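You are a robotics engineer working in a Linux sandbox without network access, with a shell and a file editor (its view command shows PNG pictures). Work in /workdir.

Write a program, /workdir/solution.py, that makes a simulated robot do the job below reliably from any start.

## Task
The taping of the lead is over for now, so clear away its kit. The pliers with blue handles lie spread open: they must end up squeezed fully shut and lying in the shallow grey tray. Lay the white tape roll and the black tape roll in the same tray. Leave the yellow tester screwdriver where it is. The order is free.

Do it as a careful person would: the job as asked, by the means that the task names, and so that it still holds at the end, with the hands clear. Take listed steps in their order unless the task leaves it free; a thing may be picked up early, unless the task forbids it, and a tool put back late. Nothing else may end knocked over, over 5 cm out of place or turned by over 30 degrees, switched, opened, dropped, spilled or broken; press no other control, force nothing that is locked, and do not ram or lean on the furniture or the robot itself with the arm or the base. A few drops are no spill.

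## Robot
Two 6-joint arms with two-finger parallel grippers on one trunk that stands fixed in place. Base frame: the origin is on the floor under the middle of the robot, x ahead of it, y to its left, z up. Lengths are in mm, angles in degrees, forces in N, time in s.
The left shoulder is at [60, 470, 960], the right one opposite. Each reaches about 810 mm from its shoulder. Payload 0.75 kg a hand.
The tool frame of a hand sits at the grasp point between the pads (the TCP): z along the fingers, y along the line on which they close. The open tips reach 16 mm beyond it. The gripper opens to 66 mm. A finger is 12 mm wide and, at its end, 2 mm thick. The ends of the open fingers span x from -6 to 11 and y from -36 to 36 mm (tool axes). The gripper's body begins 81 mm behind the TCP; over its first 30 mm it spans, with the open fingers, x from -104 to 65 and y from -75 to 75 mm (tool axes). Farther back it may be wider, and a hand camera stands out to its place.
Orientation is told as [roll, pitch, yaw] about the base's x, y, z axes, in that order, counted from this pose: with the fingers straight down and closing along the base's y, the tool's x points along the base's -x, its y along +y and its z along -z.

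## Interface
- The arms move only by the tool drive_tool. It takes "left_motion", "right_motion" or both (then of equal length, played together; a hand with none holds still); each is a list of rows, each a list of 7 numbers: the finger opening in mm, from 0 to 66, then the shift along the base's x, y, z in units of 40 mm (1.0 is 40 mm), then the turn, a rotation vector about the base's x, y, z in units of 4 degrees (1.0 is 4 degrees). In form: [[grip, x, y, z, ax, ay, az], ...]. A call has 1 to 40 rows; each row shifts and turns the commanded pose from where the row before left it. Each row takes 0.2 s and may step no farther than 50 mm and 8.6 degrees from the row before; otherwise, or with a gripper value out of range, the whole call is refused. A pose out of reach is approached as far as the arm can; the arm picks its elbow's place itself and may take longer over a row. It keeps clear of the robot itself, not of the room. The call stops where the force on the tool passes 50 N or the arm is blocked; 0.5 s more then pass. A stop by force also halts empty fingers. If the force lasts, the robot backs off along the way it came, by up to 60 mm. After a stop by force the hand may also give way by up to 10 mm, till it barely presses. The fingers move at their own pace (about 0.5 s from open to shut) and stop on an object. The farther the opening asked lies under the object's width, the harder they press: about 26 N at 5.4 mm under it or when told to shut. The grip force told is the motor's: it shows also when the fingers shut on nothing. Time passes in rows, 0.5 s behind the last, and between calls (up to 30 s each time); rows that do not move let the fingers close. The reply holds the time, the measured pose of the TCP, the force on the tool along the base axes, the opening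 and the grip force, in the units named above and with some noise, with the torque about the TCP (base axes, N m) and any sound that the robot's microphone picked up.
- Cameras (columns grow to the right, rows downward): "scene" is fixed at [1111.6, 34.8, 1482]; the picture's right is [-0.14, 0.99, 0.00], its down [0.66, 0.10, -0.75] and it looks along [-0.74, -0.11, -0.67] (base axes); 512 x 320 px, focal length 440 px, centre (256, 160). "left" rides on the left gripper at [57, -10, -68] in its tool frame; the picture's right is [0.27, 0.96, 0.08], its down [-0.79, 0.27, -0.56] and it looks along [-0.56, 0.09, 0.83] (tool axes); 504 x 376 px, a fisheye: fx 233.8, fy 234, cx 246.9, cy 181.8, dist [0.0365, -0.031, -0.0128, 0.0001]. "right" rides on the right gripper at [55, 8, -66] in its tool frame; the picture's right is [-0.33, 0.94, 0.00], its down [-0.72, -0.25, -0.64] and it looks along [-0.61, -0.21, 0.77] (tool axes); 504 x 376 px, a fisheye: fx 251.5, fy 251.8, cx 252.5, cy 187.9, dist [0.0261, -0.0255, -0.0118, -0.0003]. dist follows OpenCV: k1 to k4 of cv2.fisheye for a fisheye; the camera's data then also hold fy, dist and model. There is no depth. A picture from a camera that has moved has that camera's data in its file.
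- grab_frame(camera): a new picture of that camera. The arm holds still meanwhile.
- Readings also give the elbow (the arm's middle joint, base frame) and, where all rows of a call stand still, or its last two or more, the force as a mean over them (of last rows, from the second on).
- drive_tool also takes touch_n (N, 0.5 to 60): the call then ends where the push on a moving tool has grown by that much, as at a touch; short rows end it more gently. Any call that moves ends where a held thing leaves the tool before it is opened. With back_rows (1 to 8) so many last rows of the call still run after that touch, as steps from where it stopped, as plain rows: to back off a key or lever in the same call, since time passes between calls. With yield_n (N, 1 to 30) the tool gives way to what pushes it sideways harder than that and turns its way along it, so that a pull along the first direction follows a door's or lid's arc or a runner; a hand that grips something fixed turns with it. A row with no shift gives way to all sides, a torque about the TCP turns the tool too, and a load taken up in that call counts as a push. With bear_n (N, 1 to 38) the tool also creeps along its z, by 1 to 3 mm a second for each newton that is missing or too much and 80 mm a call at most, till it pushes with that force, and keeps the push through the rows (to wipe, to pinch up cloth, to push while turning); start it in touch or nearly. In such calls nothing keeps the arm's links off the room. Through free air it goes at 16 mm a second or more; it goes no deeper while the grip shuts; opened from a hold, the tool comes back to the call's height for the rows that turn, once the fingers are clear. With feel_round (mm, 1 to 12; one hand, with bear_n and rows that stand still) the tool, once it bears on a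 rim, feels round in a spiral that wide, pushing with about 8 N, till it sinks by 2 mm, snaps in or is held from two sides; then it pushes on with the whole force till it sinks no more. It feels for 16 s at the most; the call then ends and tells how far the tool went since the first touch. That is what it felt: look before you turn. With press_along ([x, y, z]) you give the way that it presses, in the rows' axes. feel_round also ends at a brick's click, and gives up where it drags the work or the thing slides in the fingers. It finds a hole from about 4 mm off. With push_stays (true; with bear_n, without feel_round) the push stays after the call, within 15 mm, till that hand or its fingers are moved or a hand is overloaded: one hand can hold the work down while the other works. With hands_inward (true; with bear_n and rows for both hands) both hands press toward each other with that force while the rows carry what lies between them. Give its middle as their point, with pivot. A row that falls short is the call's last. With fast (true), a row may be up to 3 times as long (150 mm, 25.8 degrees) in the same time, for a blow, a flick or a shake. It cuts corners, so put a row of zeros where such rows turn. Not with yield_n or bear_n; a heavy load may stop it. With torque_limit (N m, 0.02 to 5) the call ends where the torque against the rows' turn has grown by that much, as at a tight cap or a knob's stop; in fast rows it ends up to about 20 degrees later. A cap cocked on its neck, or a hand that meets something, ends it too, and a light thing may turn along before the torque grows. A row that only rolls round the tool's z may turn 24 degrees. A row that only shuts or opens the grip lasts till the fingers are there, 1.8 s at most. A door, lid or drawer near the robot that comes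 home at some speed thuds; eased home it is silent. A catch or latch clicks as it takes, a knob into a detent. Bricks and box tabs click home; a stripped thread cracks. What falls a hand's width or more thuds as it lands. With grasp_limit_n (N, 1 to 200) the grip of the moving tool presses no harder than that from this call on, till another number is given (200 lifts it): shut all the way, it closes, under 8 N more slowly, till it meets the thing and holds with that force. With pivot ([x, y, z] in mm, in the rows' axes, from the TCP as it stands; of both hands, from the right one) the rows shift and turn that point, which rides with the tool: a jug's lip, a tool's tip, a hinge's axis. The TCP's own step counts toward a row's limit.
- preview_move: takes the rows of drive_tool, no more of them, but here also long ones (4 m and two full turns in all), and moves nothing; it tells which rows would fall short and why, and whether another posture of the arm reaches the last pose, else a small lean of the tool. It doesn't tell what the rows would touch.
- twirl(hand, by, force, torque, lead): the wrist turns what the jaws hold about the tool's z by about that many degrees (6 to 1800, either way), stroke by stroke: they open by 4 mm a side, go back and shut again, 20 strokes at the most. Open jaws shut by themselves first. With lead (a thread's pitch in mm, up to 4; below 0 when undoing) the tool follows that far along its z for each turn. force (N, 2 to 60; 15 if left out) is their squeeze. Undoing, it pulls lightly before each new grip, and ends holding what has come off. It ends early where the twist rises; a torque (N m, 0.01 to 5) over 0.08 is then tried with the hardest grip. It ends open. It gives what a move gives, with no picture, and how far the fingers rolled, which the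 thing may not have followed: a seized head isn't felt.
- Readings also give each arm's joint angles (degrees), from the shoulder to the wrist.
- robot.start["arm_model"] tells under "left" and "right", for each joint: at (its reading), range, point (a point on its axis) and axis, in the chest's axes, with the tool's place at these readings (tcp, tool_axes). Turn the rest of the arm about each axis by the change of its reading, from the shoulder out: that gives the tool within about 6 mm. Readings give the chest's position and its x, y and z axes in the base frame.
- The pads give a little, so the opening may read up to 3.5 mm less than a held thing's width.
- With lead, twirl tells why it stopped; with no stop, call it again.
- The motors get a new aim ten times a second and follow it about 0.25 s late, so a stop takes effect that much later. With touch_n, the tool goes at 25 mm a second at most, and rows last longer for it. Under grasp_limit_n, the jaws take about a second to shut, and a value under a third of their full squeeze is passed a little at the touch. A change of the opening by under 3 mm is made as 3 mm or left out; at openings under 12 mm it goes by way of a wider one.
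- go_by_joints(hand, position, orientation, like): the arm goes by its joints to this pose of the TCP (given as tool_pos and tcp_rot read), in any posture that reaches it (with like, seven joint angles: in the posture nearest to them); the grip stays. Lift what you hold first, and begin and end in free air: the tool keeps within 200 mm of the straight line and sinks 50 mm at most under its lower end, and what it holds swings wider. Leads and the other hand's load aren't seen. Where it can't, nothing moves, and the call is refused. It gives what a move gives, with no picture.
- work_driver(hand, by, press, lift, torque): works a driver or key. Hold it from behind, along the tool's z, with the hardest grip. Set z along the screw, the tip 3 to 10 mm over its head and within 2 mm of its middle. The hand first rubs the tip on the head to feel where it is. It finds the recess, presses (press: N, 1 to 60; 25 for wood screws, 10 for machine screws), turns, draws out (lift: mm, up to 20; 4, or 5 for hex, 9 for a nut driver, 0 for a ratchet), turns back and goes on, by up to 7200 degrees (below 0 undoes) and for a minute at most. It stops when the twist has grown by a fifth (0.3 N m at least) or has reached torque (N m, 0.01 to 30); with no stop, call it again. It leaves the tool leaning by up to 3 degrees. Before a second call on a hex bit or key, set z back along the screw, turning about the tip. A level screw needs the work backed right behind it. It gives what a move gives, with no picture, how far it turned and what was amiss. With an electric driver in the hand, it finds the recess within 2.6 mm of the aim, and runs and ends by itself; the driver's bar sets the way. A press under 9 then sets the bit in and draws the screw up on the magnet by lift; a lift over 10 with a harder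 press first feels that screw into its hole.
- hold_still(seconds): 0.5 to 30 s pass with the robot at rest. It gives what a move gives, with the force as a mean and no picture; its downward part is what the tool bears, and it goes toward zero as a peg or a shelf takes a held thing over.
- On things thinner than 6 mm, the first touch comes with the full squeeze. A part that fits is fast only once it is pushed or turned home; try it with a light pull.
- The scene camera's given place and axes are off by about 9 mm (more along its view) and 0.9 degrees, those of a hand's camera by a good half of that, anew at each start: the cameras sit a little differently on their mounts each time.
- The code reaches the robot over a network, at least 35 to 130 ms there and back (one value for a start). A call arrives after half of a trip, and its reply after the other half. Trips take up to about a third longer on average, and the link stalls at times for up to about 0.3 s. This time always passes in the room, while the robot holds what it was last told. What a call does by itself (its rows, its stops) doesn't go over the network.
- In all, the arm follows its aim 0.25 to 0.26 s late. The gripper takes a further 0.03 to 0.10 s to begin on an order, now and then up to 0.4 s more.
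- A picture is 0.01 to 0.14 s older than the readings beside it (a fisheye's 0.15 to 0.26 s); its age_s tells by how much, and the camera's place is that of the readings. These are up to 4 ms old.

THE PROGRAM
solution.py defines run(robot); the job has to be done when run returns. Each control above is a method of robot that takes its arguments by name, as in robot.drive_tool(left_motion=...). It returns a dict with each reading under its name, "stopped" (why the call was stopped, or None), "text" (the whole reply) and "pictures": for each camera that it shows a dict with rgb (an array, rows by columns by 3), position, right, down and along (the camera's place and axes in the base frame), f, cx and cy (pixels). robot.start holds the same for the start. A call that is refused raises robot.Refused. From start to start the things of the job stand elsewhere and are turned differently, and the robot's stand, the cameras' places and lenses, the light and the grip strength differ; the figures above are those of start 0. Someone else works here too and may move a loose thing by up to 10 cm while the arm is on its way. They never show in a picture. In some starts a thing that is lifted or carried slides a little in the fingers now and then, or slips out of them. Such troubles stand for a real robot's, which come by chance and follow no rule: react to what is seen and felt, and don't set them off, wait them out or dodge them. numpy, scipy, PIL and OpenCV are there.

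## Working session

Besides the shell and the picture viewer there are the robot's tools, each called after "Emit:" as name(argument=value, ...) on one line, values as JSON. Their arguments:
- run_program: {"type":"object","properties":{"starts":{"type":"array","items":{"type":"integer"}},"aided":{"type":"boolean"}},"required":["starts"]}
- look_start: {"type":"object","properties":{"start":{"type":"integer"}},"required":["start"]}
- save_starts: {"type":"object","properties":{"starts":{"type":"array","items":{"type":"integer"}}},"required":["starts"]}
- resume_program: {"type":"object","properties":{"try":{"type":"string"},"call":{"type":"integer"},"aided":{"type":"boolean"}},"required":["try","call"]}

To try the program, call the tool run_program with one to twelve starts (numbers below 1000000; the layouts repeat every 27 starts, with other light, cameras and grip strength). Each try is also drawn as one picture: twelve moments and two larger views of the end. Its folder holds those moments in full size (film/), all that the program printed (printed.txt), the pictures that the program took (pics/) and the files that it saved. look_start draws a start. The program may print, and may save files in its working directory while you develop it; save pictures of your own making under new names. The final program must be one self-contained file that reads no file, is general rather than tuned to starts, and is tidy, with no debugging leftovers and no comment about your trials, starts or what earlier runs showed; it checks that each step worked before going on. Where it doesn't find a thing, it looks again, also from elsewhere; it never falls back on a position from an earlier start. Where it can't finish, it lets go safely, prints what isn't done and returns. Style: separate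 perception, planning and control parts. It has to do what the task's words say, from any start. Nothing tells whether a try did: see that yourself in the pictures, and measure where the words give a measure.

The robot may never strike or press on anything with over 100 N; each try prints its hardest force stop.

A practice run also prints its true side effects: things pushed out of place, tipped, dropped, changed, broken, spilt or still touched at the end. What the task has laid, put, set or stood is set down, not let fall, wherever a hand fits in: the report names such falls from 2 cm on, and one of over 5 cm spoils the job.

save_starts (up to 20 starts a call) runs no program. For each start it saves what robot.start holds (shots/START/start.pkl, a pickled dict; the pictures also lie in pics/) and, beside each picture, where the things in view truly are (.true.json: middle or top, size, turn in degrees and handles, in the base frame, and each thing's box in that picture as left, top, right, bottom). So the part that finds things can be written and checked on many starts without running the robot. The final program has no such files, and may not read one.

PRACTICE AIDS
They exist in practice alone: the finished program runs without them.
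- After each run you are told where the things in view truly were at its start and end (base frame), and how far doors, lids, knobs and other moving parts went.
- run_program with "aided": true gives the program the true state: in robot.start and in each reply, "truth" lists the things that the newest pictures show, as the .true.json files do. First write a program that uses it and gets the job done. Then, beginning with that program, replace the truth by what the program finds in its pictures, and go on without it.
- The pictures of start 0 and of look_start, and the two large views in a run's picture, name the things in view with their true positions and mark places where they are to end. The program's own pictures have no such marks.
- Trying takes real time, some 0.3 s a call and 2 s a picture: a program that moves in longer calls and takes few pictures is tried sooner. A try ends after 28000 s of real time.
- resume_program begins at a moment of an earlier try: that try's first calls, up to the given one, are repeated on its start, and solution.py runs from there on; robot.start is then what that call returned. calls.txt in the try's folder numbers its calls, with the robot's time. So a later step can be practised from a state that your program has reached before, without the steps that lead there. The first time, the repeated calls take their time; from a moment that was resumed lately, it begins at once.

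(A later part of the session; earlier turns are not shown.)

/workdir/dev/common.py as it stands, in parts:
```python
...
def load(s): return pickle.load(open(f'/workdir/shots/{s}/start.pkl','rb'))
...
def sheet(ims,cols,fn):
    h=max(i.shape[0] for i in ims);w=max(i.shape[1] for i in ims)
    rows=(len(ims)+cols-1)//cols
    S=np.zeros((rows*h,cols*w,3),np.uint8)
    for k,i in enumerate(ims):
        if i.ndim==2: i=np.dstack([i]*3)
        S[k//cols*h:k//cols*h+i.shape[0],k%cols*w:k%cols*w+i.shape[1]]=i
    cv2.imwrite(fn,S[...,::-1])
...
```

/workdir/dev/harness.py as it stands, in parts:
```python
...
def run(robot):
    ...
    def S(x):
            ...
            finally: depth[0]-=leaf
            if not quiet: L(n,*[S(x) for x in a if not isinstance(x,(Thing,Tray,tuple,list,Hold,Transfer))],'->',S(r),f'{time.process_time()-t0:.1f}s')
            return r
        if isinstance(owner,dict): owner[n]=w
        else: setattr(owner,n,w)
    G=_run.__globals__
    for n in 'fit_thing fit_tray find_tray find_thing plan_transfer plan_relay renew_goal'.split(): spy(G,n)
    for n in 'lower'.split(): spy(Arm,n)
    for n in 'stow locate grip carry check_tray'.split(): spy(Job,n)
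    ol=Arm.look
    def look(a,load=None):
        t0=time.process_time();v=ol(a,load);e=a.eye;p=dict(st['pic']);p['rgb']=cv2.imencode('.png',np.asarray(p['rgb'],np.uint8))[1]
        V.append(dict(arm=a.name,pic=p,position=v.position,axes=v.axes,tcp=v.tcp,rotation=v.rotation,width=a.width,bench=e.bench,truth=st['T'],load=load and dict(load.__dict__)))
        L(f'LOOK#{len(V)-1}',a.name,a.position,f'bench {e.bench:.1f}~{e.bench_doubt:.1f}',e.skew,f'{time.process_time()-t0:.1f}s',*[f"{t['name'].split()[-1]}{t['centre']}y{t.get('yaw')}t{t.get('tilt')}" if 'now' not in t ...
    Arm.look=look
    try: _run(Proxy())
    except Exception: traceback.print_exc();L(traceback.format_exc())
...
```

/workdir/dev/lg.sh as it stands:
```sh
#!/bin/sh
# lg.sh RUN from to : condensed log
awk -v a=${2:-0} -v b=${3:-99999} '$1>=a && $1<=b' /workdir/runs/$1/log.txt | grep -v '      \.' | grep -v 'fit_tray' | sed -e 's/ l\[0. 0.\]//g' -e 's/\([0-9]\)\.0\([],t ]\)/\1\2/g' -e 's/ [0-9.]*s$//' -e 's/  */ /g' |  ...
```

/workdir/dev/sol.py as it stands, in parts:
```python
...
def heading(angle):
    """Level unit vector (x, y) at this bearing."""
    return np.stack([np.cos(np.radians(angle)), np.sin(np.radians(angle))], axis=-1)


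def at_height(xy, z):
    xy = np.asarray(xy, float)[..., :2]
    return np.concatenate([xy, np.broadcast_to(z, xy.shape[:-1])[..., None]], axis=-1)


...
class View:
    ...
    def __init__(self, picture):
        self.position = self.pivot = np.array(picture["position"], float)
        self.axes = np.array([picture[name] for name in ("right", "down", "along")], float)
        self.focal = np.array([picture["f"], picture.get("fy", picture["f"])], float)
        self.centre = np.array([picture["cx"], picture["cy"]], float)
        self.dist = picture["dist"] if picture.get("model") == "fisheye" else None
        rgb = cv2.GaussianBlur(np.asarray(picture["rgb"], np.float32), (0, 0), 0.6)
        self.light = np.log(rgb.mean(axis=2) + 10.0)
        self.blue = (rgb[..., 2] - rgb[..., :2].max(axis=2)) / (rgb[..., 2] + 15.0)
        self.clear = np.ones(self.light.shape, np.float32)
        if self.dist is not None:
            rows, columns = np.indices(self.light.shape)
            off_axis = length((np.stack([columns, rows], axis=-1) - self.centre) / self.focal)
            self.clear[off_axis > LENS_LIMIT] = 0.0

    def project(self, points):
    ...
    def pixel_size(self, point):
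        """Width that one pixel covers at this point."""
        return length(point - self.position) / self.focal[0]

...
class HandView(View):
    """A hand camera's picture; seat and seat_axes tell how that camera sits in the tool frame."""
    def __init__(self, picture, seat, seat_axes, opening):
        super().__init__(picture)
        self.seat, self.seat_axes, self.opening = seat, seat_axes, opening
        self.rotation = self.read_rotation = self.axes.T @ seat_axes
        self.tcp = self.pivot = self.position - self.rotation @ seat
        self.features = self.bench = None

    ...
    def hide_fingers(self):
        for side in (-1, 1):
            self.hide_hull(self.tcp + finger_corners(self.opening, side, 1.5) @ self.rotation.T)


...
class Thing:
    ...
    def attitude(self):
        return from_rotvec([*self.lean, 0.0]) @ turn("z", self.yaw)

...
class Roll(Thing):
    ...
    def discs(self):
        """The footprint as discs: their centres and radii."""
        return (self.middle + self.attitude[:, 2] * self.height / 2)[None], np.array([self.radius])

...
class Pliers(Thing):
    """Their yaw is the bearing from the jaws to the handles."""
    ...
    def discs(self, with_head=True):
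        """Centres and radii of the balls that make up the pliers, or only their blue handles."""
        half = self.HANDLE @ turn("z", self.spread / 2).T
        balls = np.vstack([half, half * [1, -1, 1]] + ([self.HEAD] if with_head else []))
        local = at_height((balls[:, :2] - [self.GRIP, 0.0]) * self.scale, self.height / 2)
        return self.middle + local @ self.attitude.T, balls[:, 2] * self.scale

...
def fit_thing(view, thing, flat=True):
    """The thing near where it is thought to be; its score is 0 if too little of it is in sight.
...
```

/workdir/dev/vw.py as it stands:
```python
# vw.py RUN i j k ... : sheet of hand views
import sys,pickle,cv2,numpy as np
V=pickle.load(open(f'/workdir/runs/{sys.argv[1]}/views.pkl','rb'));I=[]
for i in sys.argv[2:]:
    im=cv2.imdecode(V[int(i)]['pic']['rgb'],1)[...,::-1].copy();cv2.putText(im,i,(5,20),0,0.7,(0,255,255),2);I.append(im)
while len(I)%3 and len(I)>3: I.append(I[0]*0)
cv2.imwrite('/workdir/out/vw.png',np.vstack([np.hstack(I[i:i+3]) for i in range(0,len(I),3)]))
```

```bash
cd /workdir && for s in 8 9; do echo == $s; W=170 dev/lg.sh 010_start$s 15 100 | sed -e 's/roll\[[^]]*\]y[-0-9]*t[0-9]* *//g' -e 's/tray\[.*//' | grep -vE 'find_thing|locate' | head -24; awk '$1>=40 && $1<=58' runs/010_start$s/log.txt | grep '      \.' | grep -B4 -A1 ' [lr] 3 ' | head -8; done
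```

```text
== 8
 20.6 LOOK#2 left [587.9 414.5 986.8] bench 761.3~5.3 [ 1.8 -1.1 1.5] 0.5s now25 pliers[719, 434, 770]y47t0 
 20.6 fit_thing -> <pliers [694.3 435.5 761.3] y59.5 s1.072 25.3 sc0.98>
 24.1 LOOK#3 left [629.1 471.4 930.9] bench 760.2~4.3 [ 1.7 -0.9 1.3] 0.5s now25 pliers[719, 434, 770]y47t0 
 24.1 fit_thing -> <pliers [694.6 435.7 760.2] y59.6 s1.076 25.2 sc0.98>
 24.1 plan_transfer left -> <plan 11 left <hold [-3.7 0.6 19.4] [ -0. -3. -30.]> py59.59020774840938 <pliers [525.7 610.3 763.2] y73.3 s1.076 0 sc0.98> True>
 24.1 plan_transfer right -> <plan inf right None py0 <pliers [694.6 435.7 760.2] y59.6 s1.076 25.2 sc0.98> True>
 31.2 LOOK#4 left [689.5 432.4 861. ] bench 756.4~2.5 [ 2.3 -1.7 0.9] 0.4s now25 pliers[719, 434, 770]y47t0 
 31.2 fit_thing -> <pliers [693.3 440.8 756.4] y59.6 s1.079 25.6 sc0.97>
 35.4 LOOK#5 left [692.2 438. 804.7] bench 757.3~1.5 [ 2.1 -1.7 0.8] 0.4s now25 pliers[719, 434, 770]y47t0 
 35.4 fit_thing -> <pliers [694. 441.4 757.3] y59.2 s1.075 26.9 sc0.91>
 44.6 lower left [691.6 438.6 776.7] -> 3
 46.5 LOOK#6 left [695.9 439.1 780.2] bench 757.8~1 [ 2.1 -1.7 0.8] 0.4s now-0 pliers[711, 438, 770]y55t0 
 46.5 fit_thing -> <pliers [695.7 439. 757.8] y53.5 s1.039 5.2 sc0.78>
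 52.4 grip SETBACK the grip failed
 52.4 stow SETBACK the grip failed
 58.3 LOOK#7 left [599. 416.5 994.9] bench 760.8~5.4 [ 2.3 -0.9 1.2] 0.4s now0 pliers[710, 438, 770]y55t0 
 58.3 fit_thing -> <pliers [694.4 433.5 760.8] y55.3 s1.071 0.1 sc0.98>
 60.9 LOOK#8 left [626.6 468.1 921.5] bench 759.6~4.1 [ 1.8 -0.9 1.2] 0.4s now0 pliers[710, 438, 770]y55t0 
 60.9 fit_thing -> <pliers [695.3 432. 759.6] y55.8 s1.079 -0 sc0.98>
 60.9 plan_transfer left -> <plan 10.8 left <hold [-3.7 0.6 19.4] [ -0. -3. -30.]> py55.835378890006496 <pliers [525.6 611.1 762.6] y73.2 s1.079 0 sc0.98> True>
 60.9 plan_transfer right -> <plan inf right None py0 <pliers [695.3 432. 759.6] y55.8 s1.079 -0 sc0.98> True>
 67.6 LOOK#9 left [693.8 429.2 862.3] bench 757.2~2.5 [ 2.2 -2. 0.8] 0.4s now0 pliers[710, 438, 770]y55t0 
 67.6 fit_thing -> <pliers [693.5 436.4 757.2] y55.8 s1.068 0.5 sc0.97>
 70.8 LOOK#10 left [690.9 433.3 806. ] bench 757.9~1.5 [ 2.2 -2. 0.7] 0.4s now0 pliers[710, 438, 770]y55t0 
  42.1       . l 1 [693.7, 438.0, 780.0] [-2.9, -27.2, 59.9] [-7.9, 0.9, 5.8] 66.0 
  43.1       . l 1 [694.6, 437.9, 779.9] [-3.2, -27.3, 60.1] [-0.5, -0.3, 5.9] 66.0 
  43.8       . l 1 [695.1, 438.0, 779.7] [-3.4, -27.5, 60.2] [-20.0, 2.3, 9.5] 66.0 
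  44.6       . l 1 [695.6, 438.4, 779.7] [-3.5, -27.6, 60.3] [-9.7, 1.6, 5.3] 66.0 
  46.5       . l 3 [695.9, 439.1, 780.2] [-3.6, -27.9, 60.4] [-11.3, 2.3, 5.9] 42.0 
  48.8       . l 3 [695.6, 438.5, 779.7] [-3.6, -27.7, 60.5] [8.8, -2.5, 0.0] 51.9 
  51.0       . l 8 [693.3, 439.2, 804.9] [-2.3, -27.5, 59.5] [-0.9, -0.3, -7.7] 51.9 
== 9
 23 LOOK#2 right [ 300. -286.7 1068.9] bench 844.4~5.1 [ 3.8 0.9 -3.5] 0.3s now25 pliers[333, -215, 858]y134t0 
 23 fit_thing -> <pliers [ 338.1 -244.1 844.4] y146.4 s1.119 24.4 sc0.98>
 26.4 LOOK#3 right [ 294.2 -239.7 1013.6] bench 847.1~4.1 [ 3.8 1.2 -3.9] 0.4s now25 pliers[333, -215, 858]y134t0 
 26.4 fit_thing -> <pliers [ 339.9 -243.8 847.1] y146.6 s1.125 24 sc0.98>
 26.4 plan_transfer right -> <plan 6.8 right <hold [-1.6 0. 17.8] [ -0. 0. -25.]> py146.57986101570503 <pliers [350.9 86.1 850.1] y33.6 s1.125 0 sc0.98> True>
 26.4 plan_transfer left -> <plan inf left None py0 <pliers [ 339.9 -243.8 847.1] y146.6 s1.125 24 sc0.98> True>
 35.4 LOOK#4 right [ 339.1 -245.2 945.9] bench 845.3~2.5 [ 2.8 0.6 -5.4] 0.5s now25 pliers[333, -215, 858]y134t0 
 35.4 fit_thing -> <pliers [ 331.2 -242. 845.3] y145.9 s1.100 25.1 sc0.94>
 37.7 LOOK#5 right [ 332. -242.8 895.3] bench 846.1~1.5 [ 2.7 0.5 -5.5] 0.4s now25 pliers[333, -215, 858]y134t0 
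 37.7 fit_thing -> <pliers [ 330.6 -242.5 846.1] y146.2 s1.092 25.4 sc0.91>
 46.5 lower right [ 331.9 -243.4 863.9] -> 4.8
 47.9 LOOK#6 right [ 333.1 -242.2 869.1] bench 846.9~1.1 [ 2.8 0.4 -5.5] 0.4s now-0 pliers[332, -227, 859]y144t5 
 47.9 fit_thing -> <pliers [ 334.3 -242.9 846.9] y143.9 s1.118 1.1 sc0.82>
 52 grip SETBACK the grip failed
 52 stow SETBACK the grip failed
 59.9 LOOK#7 right [ 317.7 -293. 1079.4] bench 849.6~5.2 [ 3.2 0.8 -4.4] 0.4s now0 pliers[333, -226, 858]y141t0 
 59.9 fit_thing -> <pliers [ 344.8 -252.2 849.6] y139.4 s1.088 -0.3 sc0.98>
 62.4 LOOK#8 right [ 299.8 -245.6 1018.2] bench 849.3~4.1 [ 3.9 1.4 -4.7] 0.4s now0 pliers[333, -226, 858]y141t0 
 62.4 fit_thing -> <pliers [ 345.4 -248. 849.3] y140 s1.100 -0.3 sc0.98>
 62.4 plan_transfer right -> <plan 6.1 right <hold [-1.7 0. 17.8] [ -0. 0. -25.]> py139.96615126617715 <pliers [352.9 72.9 852.3] y28.5 s1.100 0 sc0.98> True>
 62.4 plan_transfer left -> <plan inf left None py0 <pliers [ 345.4 -248. 849.3] y140 s1.100 -0.3 sc0.98> True>
 71.3 LOOK#9 right [ 347.7 -249.5 951. ] bench 846.8~2.5 [ 3.2 0.9 -5.9] 0.4s now0 pliers[333, -226, 858]y141t0 
 71.3 fit_thing -> <pliers [ 338.6 -245.9 846.8] y139.6 s1.097 0.1 sc0.94>
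 74.5 LOOK#10 right [ 338.8 -246.3 894.2] bench 847.0~1.5 [ 2.9 0.7 -6.1] 0.4s now0 pliers[333, -226, 858]y141t0 
  44.3       . r 1 [332.0, -243.5, 870.0] [2.1, -23.2, 151.0] [0.5, 0.0, 7.2] 65.9 
  45.0       . r 1 [332.7, -243.0, 869.5] [1.6, -23.2, 151.5] [2.4, 1.4, 13.0] 65.5 
  45.8       . r 1 [333.4, -242.2, 868.9] [1.3, -23.1, 151.5] [0.9, 1.4, 11.9] 65.9 
  46.5       . r 1 [333.4, -242.2, 868.7] [1.3, -23.1, 151.5] [3.9, 2.8, 4.9] 65.9 
  47.9       . r 3 [333.1, -242.2, 869.1] [1.3, -23.1, 151.6] [3.1, 3.3, 4.2] 42.5 
  49.9       . r 3 [333.5, -243.2, 868.6] [1.5, -22.8, 151.8] [3.4, 2.4, 1.8] 52.5 
  52.0       . r 8 [332.1, -245.9, 903.7] [2.2, -22.9, 151.7] [-1.8, 1.1, -9.3] 52.5 
```

```bash
cd /workdir/dev && cat > rv.py <<'E'
# helpers to rebuild views from a run
from common import *
from sol import *
def views(run): return pickle.load(open(f'/workdir/runs/{run}/views.pkl','rb'))
def mk(d):
    p=dict(d['pic']);p['rgb']=cv2.imdecode(p['rgb'],1);v=HandView(p,np.zeros(3),np.eye(3),d['width'])
    v.position,v.axes,v.tcp,v.rotation,v.bench=d['position'],d['axes'],d['tcp'],d['rotation'],d['bench'];v.pivot=v.tcp;v.hide_fingers();v.rgb=p['rgb'];return v
def draw(v,t,txt=''):
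    im=v.rgb.copy()
    if isinstance(t,Pliers):
        for c,r in zip(*t.discs()): cv2.circle(im,v.project(c).astype(int).tolist(),int(r/v.pixel_size(c)),(0,255,0),1)
    elif t is not None:
        for z in (0,t.height): cv2.polylines(im,[v.project(t.middle+at_height(t.radius*heading(np.arange(0,360,10)),z)@t.attitude.T).astype(np.int32)],True,(0,255,0),1)
    cv2.putText(im,txt,(5,20),0,0.6,(255,255,0),2);return im
E
cat > t15.py <<'E'
from rv import *
I=[]
for run,i,m,y,s in (('010_start8',6,[695.7,439,757.8],55,1.075),('010_start9',6,[334.3,-242.9,846.9],144,1.1),('009_start2',6,[422.6,-253.5,813.2],5,1.06)):
    v=mk(views(run)[i]);t=fit_thing(v,Pliers(middle=np.array(m),yaw=y,scale=s),flat=False);print(t);I+=[v.rgb,draw(v,t,f'{t.score:.2f}')]
sheet(I[::2]+I[1::2],3,'/workdir/out/vw.png')
E
python t15.py
```

```text
Pliers(name='pliers', middle=array([696.17, 439.25, 757.73]), yaw=np.float64(53.582550328523865), lean=array([-0.91, -0.32]), scale=1.075, score=0.7910858958374626, spread=np.float64(5.091573486542656))
Pliers(name='pliers', middle=array([ 337.53, -247.16,  849.96]), yaw=np.float64(143.33640819234353), lean=array([-3.76,  3.08]), scale=1.1, score=0.8644751064493135, spread=np.float64(0.47505806916989135))
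Pliers(name='pliers', middle=array([ 422.49, -252.93,  813.8 ]), yaw=np.float64(4.736530546353981), lean=array([2.73, 1.62]), scale=1.06, score=0.9047400868661161, spread=np.float64(1.137649122280101))
```

View /workdir/out/vw.png

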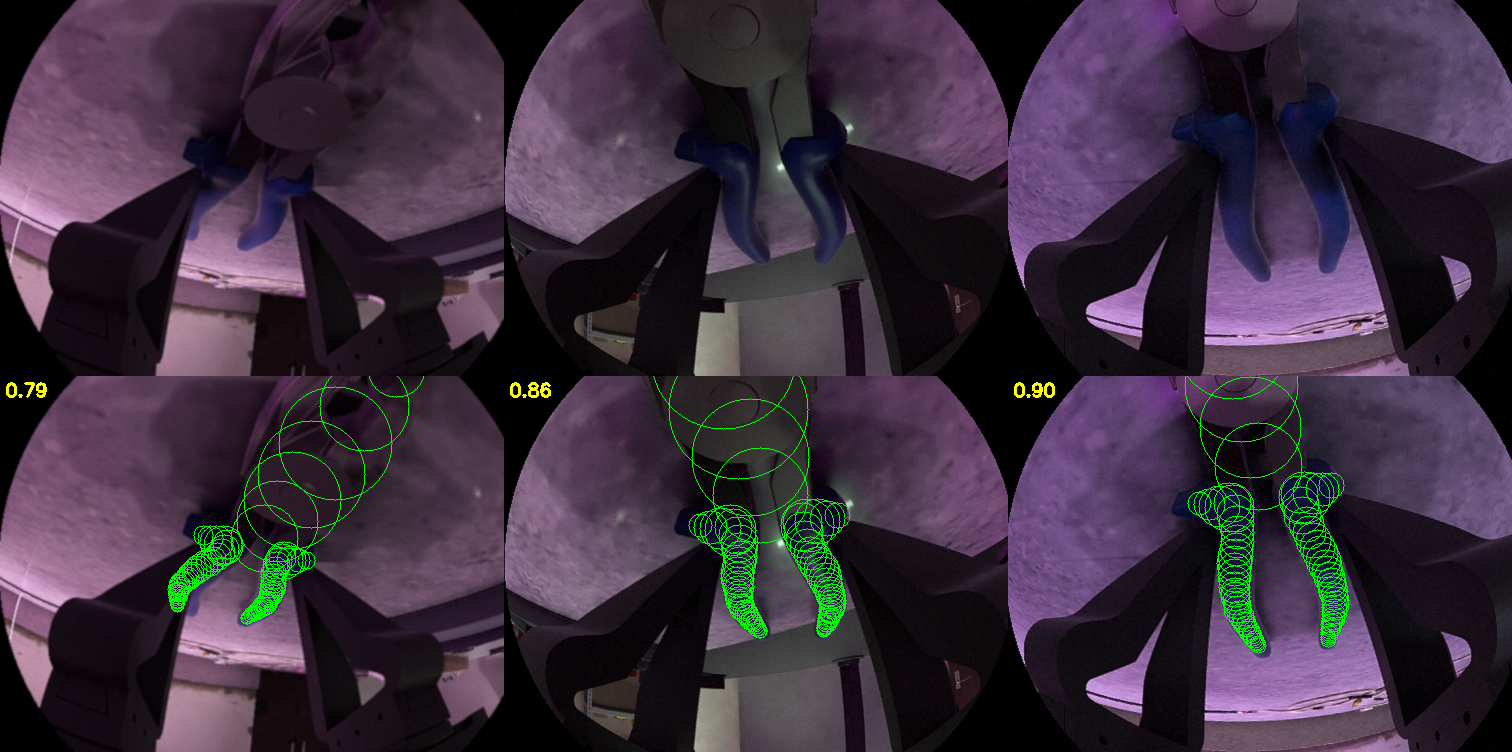

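```bash
cd /workdir/dev && cat > sm.py <<'E'
# sm.py RUN... : one-line events
import sys,re,glob,numpy as np
def num(s): return [float(x) for x in re.findall(r'-?\d+\.?\d*',s)]
for pat in sys.argv[1:]:
  for d in sorted(glob.glob(f'/workdir/runs/{pat}'),key=lambda d:num(d)):
    o=[];last={};look=0
    for l in open(d+'/log.txt'):
        if 'Traceback' in l: o.append('CRASH')
        if not re.match(r' *\d+\.\d ',l): continue
        t=float(l.split()[0])
        if '      .' in l:
            m=re.search(r'\] [-\d.]+ (\S.*)',l)
            if m: o.append(f'!{t:.0f}:{m[1][:50]}')
            continue
        if 'LOOK#' in l:
            look=int(re.search(r'#(\d+)',l)[1]);m=re.search(r'tray\[([^]]*)\]',l)
            if m:
                p=np.array(num(m[1]))
                if 'tray' in last and np.linalg.norm(p-last['tray'])>2.9: o.append(f'TRAY+{np.linalg.norm(p-last["tray"]):.0f}#{look}')
                last['tray']=p
            for n,tl in re.findall(r'(\w+)\[[^]]*\]y[-\d.]+t(\d+)',l):
                if int(tl)>6: o.append(f'tilt-{n}{tl}#{look}')
        elif ' choose_transfer' in l and '->' in l:
            m=re.search(r'<plan (\S+) (\w)\w+ <hold \[[^]]*\] \[([^]]*)\].*(True|False)>',l);a=num(m[3]);o.append(f'[{t:.0f}s {l.split()[3][0].upper()}{m[2]} c{m[1]} p{a[2]:.0f}'+(f' k{a[1]:.0f}' if abs(a[1])>1 else '')+(' flip' if abs(a[0])>90 else '')+(' relay' if m[4]=='False' else '')+']')
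        elif ' lower' in l: o.append('L'+l.split('->')[1].split()[0])
        elif 'stow SETBACK' in l: o.append(f'**{t:.0f}s#{look} '+l.split('SETBACK')[1].strip()[:28]+'**')
    print(d.split('/')[-1],*o)
E
sed -i "s/'stow locate grip carry check_tray'/'stow locate grip carry check_tray choose_transfer'/" harness.py
python sm.py '010_*' '009_*'; cd ..; grep -n SETBACK runs/010_start7/log.txt runs/010_start10/log.txt
```

```text
010_start0 L1.9 L4.8 L0.4 L0.6 L2.0 L-1.9
010_start4 L-0.1 L5.2 TRAY+4#10 L0.9 L0.8 L2.0 L-0.9 L1.5 L7.1
010_start5 L0.3 L6.8 TRAY+3#11 L1.5 L1.0 L2.1 L1.4
010_start6 L1.6 tilt-pliers8#10 L5.7 L2.8 L5.2 L1.5 L3.1
010_start7 L0.6 L0.9 L0.8 L1.3 L0.2 L0.5 L0.6 L0.7 L0.9 L-0.9 L1.9 L0.8 **450s#57 no longer where it was seen** L0.4 L0.3
010_start8 L3.0 **52s#6 the grip failed** L1.7 **85s#11 the grip failed** L2.7 **119s#16 the grip failed** L1.2 **155s#21 the grip failed** L3.2 **188s#26 the grip failed** **197s#28 no arm can bring it to the t** **203s#30 no arm can bring it to the t** L0.3 L0.8 TRAY+4#38 L0.8 L0.5
010_start9 L4.8 **52s#6 the grip failed** L0.7 **89s#11 the grip failed** L2.2 **125s#16 the grip failed** L0.4 **163s#21 the grip failed** L0.2 **202s#26 the grip failed** L0.9 **245s#33 the grip failed** L0.7 **282s#38 the grip failed** L-2.3 L0.8 L-0.6 L1.3 TRAY+4#55
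010_start10 L-0.6 L-0.6 L2.2 L3.6 L7.4 **262s#34 the fingers didn't come to r** L0.7 L1.7 L-0.2 L0.0
009_start1 L2.3 L1.9 L-0.7 L-0.1 TRAY+4#21 L-1.4 L-2.1 L1.5 L-1.8
009_start2 L-0.3 L6.8 L-0.9 L-0.1 L-0.1 L-2.4
009_start3 L1.5 tilt-pliers24#8 tilt-pliers23#9 TRAY+20#10 tilt-pliers12#10 tilt-pliers12#11 L5.2 L-0.2 L-2.5 L0.6 L-0.7 **299s#38 no longer where it was seen** **348s#44 no longer where it was seen** **398s#50 no longer where it was seen** **446s#56 no longer where it was seen** **495s#62 no longer where it was seen** **542s#68 no longer where it was seen**
runs/010_start7/log.txt:503: 450.1 stow SETBACK no longer where it was seen
runs/010_start10/log.txt:263: 262.3 stow SETBACK the fingers didn't come to rest beside it
```

```bash
cd /workdir && W=150 dev/lg.sh 010_start7 140 452 | grep -E 'plan_|SETB'; W=250 dev/lg.sh 010_start7 444 451 | sed -e 's/pliers\[[^]]*\]y[-0-9]*t[0-9]* *//g' -e 's/tray\[.*//'; echo; W=250 dev/lg.sh 010_start10 235 263 | sed -e 's/pliers\[[^]]*\]y[-0-9]*t[0-9]* *//g' -e 's/tray\[.*//' | tail -9;  awk '$1>=250 && $1<=263' runs/010_start10/log.txt | grep '      \.'; cd dev; python vw.py 010_start10 32 33 34; cp ../out/vw.png ../out/a.png; python vw.py 010_start7 55 56 57; python -c "
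import cv2,numpy as np;cv2.imwrite('../out/vw.png',np.vstack([cv2.imread('../out/a.png'),cv2.imread('../out/vw.png')]))"
```

```text
 159.3 plan_transfer left -> <plan 53.6 left <hold [ 0.1 0. 17.4] [ -0. 0. -15.]> py20 <black roll [408.9 -60.6 778.7] y308 s0.955 0 sc0.75> True>
 159.3 plan_transfer right -> <plan inf right None py0 <black roll [465.9 282.6 775.7] y0 s0.955 0 sc0.75> True>
 167.1 plan_transfer left -> <plan 3.1 left <hold [ 2.5 0. 16. ] [-0. 0. 0.]> py330 <black roll [323.2 79. 777.3] y225 s0.955 0 sc0.75> True>
 167.1 plan_transfer right -> <plan 13.8 right <hold [-2.6 0. 17.7] [ -0. 0. -30.]> py140 <black roll [538.5 -85.6 780.3] y82.8 s0.955 0 sc0.75> True>
 167.1 plan_relay left right -> <plan 16.9 left <hold [ 2.5 0. 16. ] [-0. 0. 0.]> py330 <black roll [323.2 79. 777.3] y225 s0.955 0 sc0.75> False>
 230.6 plan_transfer left -> <plan 29.9 left <hold [-4.3 0. 17.2] [ -0. 0. -40.]> py210 <black roll [515.9 -88.4 781. ] y308.3 s0.945 0 sc0.64> True>
 230.6 plan_transfer right -> <plan 20 right <hold [-2.6 0. 17.7] [ -0. 0. -30.]> py130 <black roll [550.6 -77.3 781. ] y83.3 s0.945 0 sc0.64> True>
 236.3 plan_transfer left -> <plan 10.4 left <hold [ 2.5 0. 16. ] [-0. 0. 0.]> py180 <black roll [379.9 93.1 777.2] y330 s0.945 0 sc0.64> True>
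 236.3 plan_transfer right -> <plan 6.5 right <hold [-1.7 0. 17.8] [ -0. 0. -25.]> py70 <black roll [546.7 -81.3 780.2] y82.8 s0.945 0 sc0.64> True>
 236.3 plan_relay left right -> <plan 16.9 left <hold [ 2.5 0. 16. ] [-0. 0. 0.]> py180 <black roll [379.9 93.1 777.2] y330 s0.945 0 sc0.64> False>
 303.2 plan_transfer left -> <plan 31.2 left <hold [-4.2 0. 17.2] [ -0. 0. -40.]> py220 <black roll [518.8 -84.3 780. ] y307.3 s0.962 0 sc0.62> True>
 303.2 plan_transfer right -> <plan 16.9 right <hold [-3.4 0. 17.5] [ -0. 0. -35.]> py90 <black roll [554.5 -79.8 780. ] y337.3 s0.962 0 sc0.62> True>
 309.4 plan_transfer left -> <plan 2.9 left <hold [ 1.8 0. 16.6] [-0. 0. -5.]> py310 <black roll [311.2 33.2 776.9] y195 s0.962 0 sc0.62> True>
 309.4 plan_transfer right -> <plan 10.2 right <hold [-0.7 0. 17.7] [ -0. 0. -20.]> py170 <black roll [536.5 -86.1 779.9] y82.3 s0.962 0 sc0.62> True>
 309.4 plan_relay left right -> <plan 13.1 left <hold [ 1.8 0. 16.6] [-0. 0. -5.]> py310 <black roll [311.2 33.2 776.9] y195 s0.962 0 sc0.62> False>
 372.3 plan_transfer left -> <plan 39.9 left <hold [-4.3 0. 17.2] [ -0. 0. -40.]> py190 <black roll [522.1 -82.6 781.9] y308.3 s0.950 0 sc0.64> True>
 372.3 plan_transfer right -> <plan 25.4 right <hold [ 3.9 0. 15.9] [-0. 0. 10.]> py170 <black roll [517. -89.4 781.9] y278.3 s0.950 0 sc0.64> True>
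 378.3 plan_transfer left -> <plan 4 left <hold [ 2.5 0. 16. ] [-0. 0. 0.]> py190 <black roll [327. -27.8 778.4] y195 s0.950 0 sc0.64> True>
 378.3 plan_transfer right -> <plan 6.1 right <hold [ 5.3 0. 15.4] [-0. 0. 20.]> py0 <black roll [538.9 -83.5 781.4] y263.1 s0.950 0 sc0.64> True>
 378.3 plan_relay left right -> <plan 10.1 left <hold [ 2.5 0. 16. ] [-0. 0. 0.]> py190 <black roll [327. -27.8 778.4] y195 s0.950 0 sc0.64> False>
 443.3 plan_transfer right -> <plan 5.4 right <hold [ 5.3 0. 15.4] [-0. 0. 20.]> py0 <black roll [540.2 -89.6 781. ] y262.6 s0.954 0 sc0.80> True>
 443.3 plan_transfer left -> <plan 57.2 left <hold [-0.8 0. 17.7] [ -0. 0. -20.]> py200 <black roll [403. -59.4 781. ] y292.6 s0.954 0 sc0.80> True>
 450.1 stow SETBACK no longer where it was seen
 450.1 LOOK#57 right [328.7 -31.5 868.9] bench 783.2~3 [-0.6 3. 2.7] 0.5s now0 roll[423, -10, 788]y-68t0 roll[324, -27, 785]y-102t0 
 450.1 fit_thing -> <black roll [325.4 -32.9 783.2] y195 s0.923 0 sc0.24>
 450.1 find_thing black roll [324.8 -31.1 783.2] 150 -> (<black roll [319.4 -29.8 783.2] y0 s0.949 0 sc0.78> <black roll [191.3 -15.4 783.2] y0 s1.162 0 sc0.51> <black roll [ 420.2 -114.2 783.2] y0 s0.909 0 sc0.31>)
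 450.1 fit_thing -> <black roll [319.4 -29.8 783.2] y0 s0.949 0 sc0.78>
 450.1 stow SETBACK no longer where it was seen

 242.3 fit_thing -> <black roll [463.7 47.8 758.5] y0 s0.956 0 sc0.81>
 245.1 LOOK#32 left [460.8 95.2 927.8] bench 759.7~4.2 [-1. 4. 1.7] 0.5s now0 roll[446, -169, 777]y-20t0 roll[464, 58, 774]y-102t0 
 245.1 fit_thing -> <black roll [463.3 48.4 759.7] y0 s0.965 0 sc0.78>
 251 LOOK#33 left [459.9 53.6 854.3] bench 760.3~2.2 [-1.6 3.9 1.4] 0.4s now0 roll[446, -169, 777]y-20t0 roll[464, 58, 774]y-102t0 
 251 fit_thing -> <black roll [459.4 51.5 760.3] y0 s0.969 0 sc0.82>
 253.4 LOOK#34 left [458.4 55. 806.4] bench 759.7~1.4 [-1.7 4.1 1.5] 0.4s now0 roll[446, -169, 777]y-20t0 roll[464, 58, 774]y-102t0 
 253.4 fit_thing -> <black roll [458. 52. 759.7] y0 s0.972 0 sc0.85>
 262.3 lower left [457.4 55.7 777.2] -> 7.4
 262.3 stow SETBACK the fingers didn't come to rest beside it
 251.0       . l 7 [459.9, 53.6, 854.3] [4.2, -34.0, -84.7] [2.7, -1.8, 6.3] 65.9 
 253.4       . l 6 [458.4, 55.0, 806.4] [4.8, -33.8, -84.0] [3.2, -0.1, 5.1] 65.9 
 254.7       . l 1 [458.2, 55.4, 803.2] [5.2, -33.6, -84.3] [2.1, -0.6, 5.5] 65.9 
 255.7       . l 1 [457.4, 55.3, 800.2] [5.2, -33.6, -84.3] [3.4, -1.6, 5.6] 65.9 
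 256.5       . l 1 [456.8, 55.6, 797.3] [5.2, -33.6, -84.4] [3.1, -1.9, 6.6] 65.9 
 257.3       . l 1 [456.2, 56.2, 794.1] [5.2, -33.6, -84.3] [3.2, -1.0, 6.6] 65.9 
 258.2       . l 1 [461.2, 51.9, 794.9] [6.3, -34.3, -85.2] [-10.9, 10.0, 6.0] 65.9 
 259.0       . l 1 [461.6, 52.1, 792.4] [6.1, -34.2, -85.1] [-10.1, 10.1, 5.7] 65.9 
 259.8       . l 1 [455.0, 57.4, 782.7] [5.5, -33.6, -84.8] [2.9, -1.9, 4.8] 65.9 
 260.6       . l 1 [459.9, 53.5, 785.5] [6.3, -34.2, -85.4] [-11.1, 9.3, 5.5] 65.9 
 261.5       . l 1 [460.4, 52.9, 784.5] [6.4, -34.3, -85.3] [-7.2, 5.9, 6.8] 65.9 
 262.3       . l 1 [461.1, 52.7, 784.6] [6.7, -34.4, -85.5] [6.5, -4.3, 1.5] 65.9 
```

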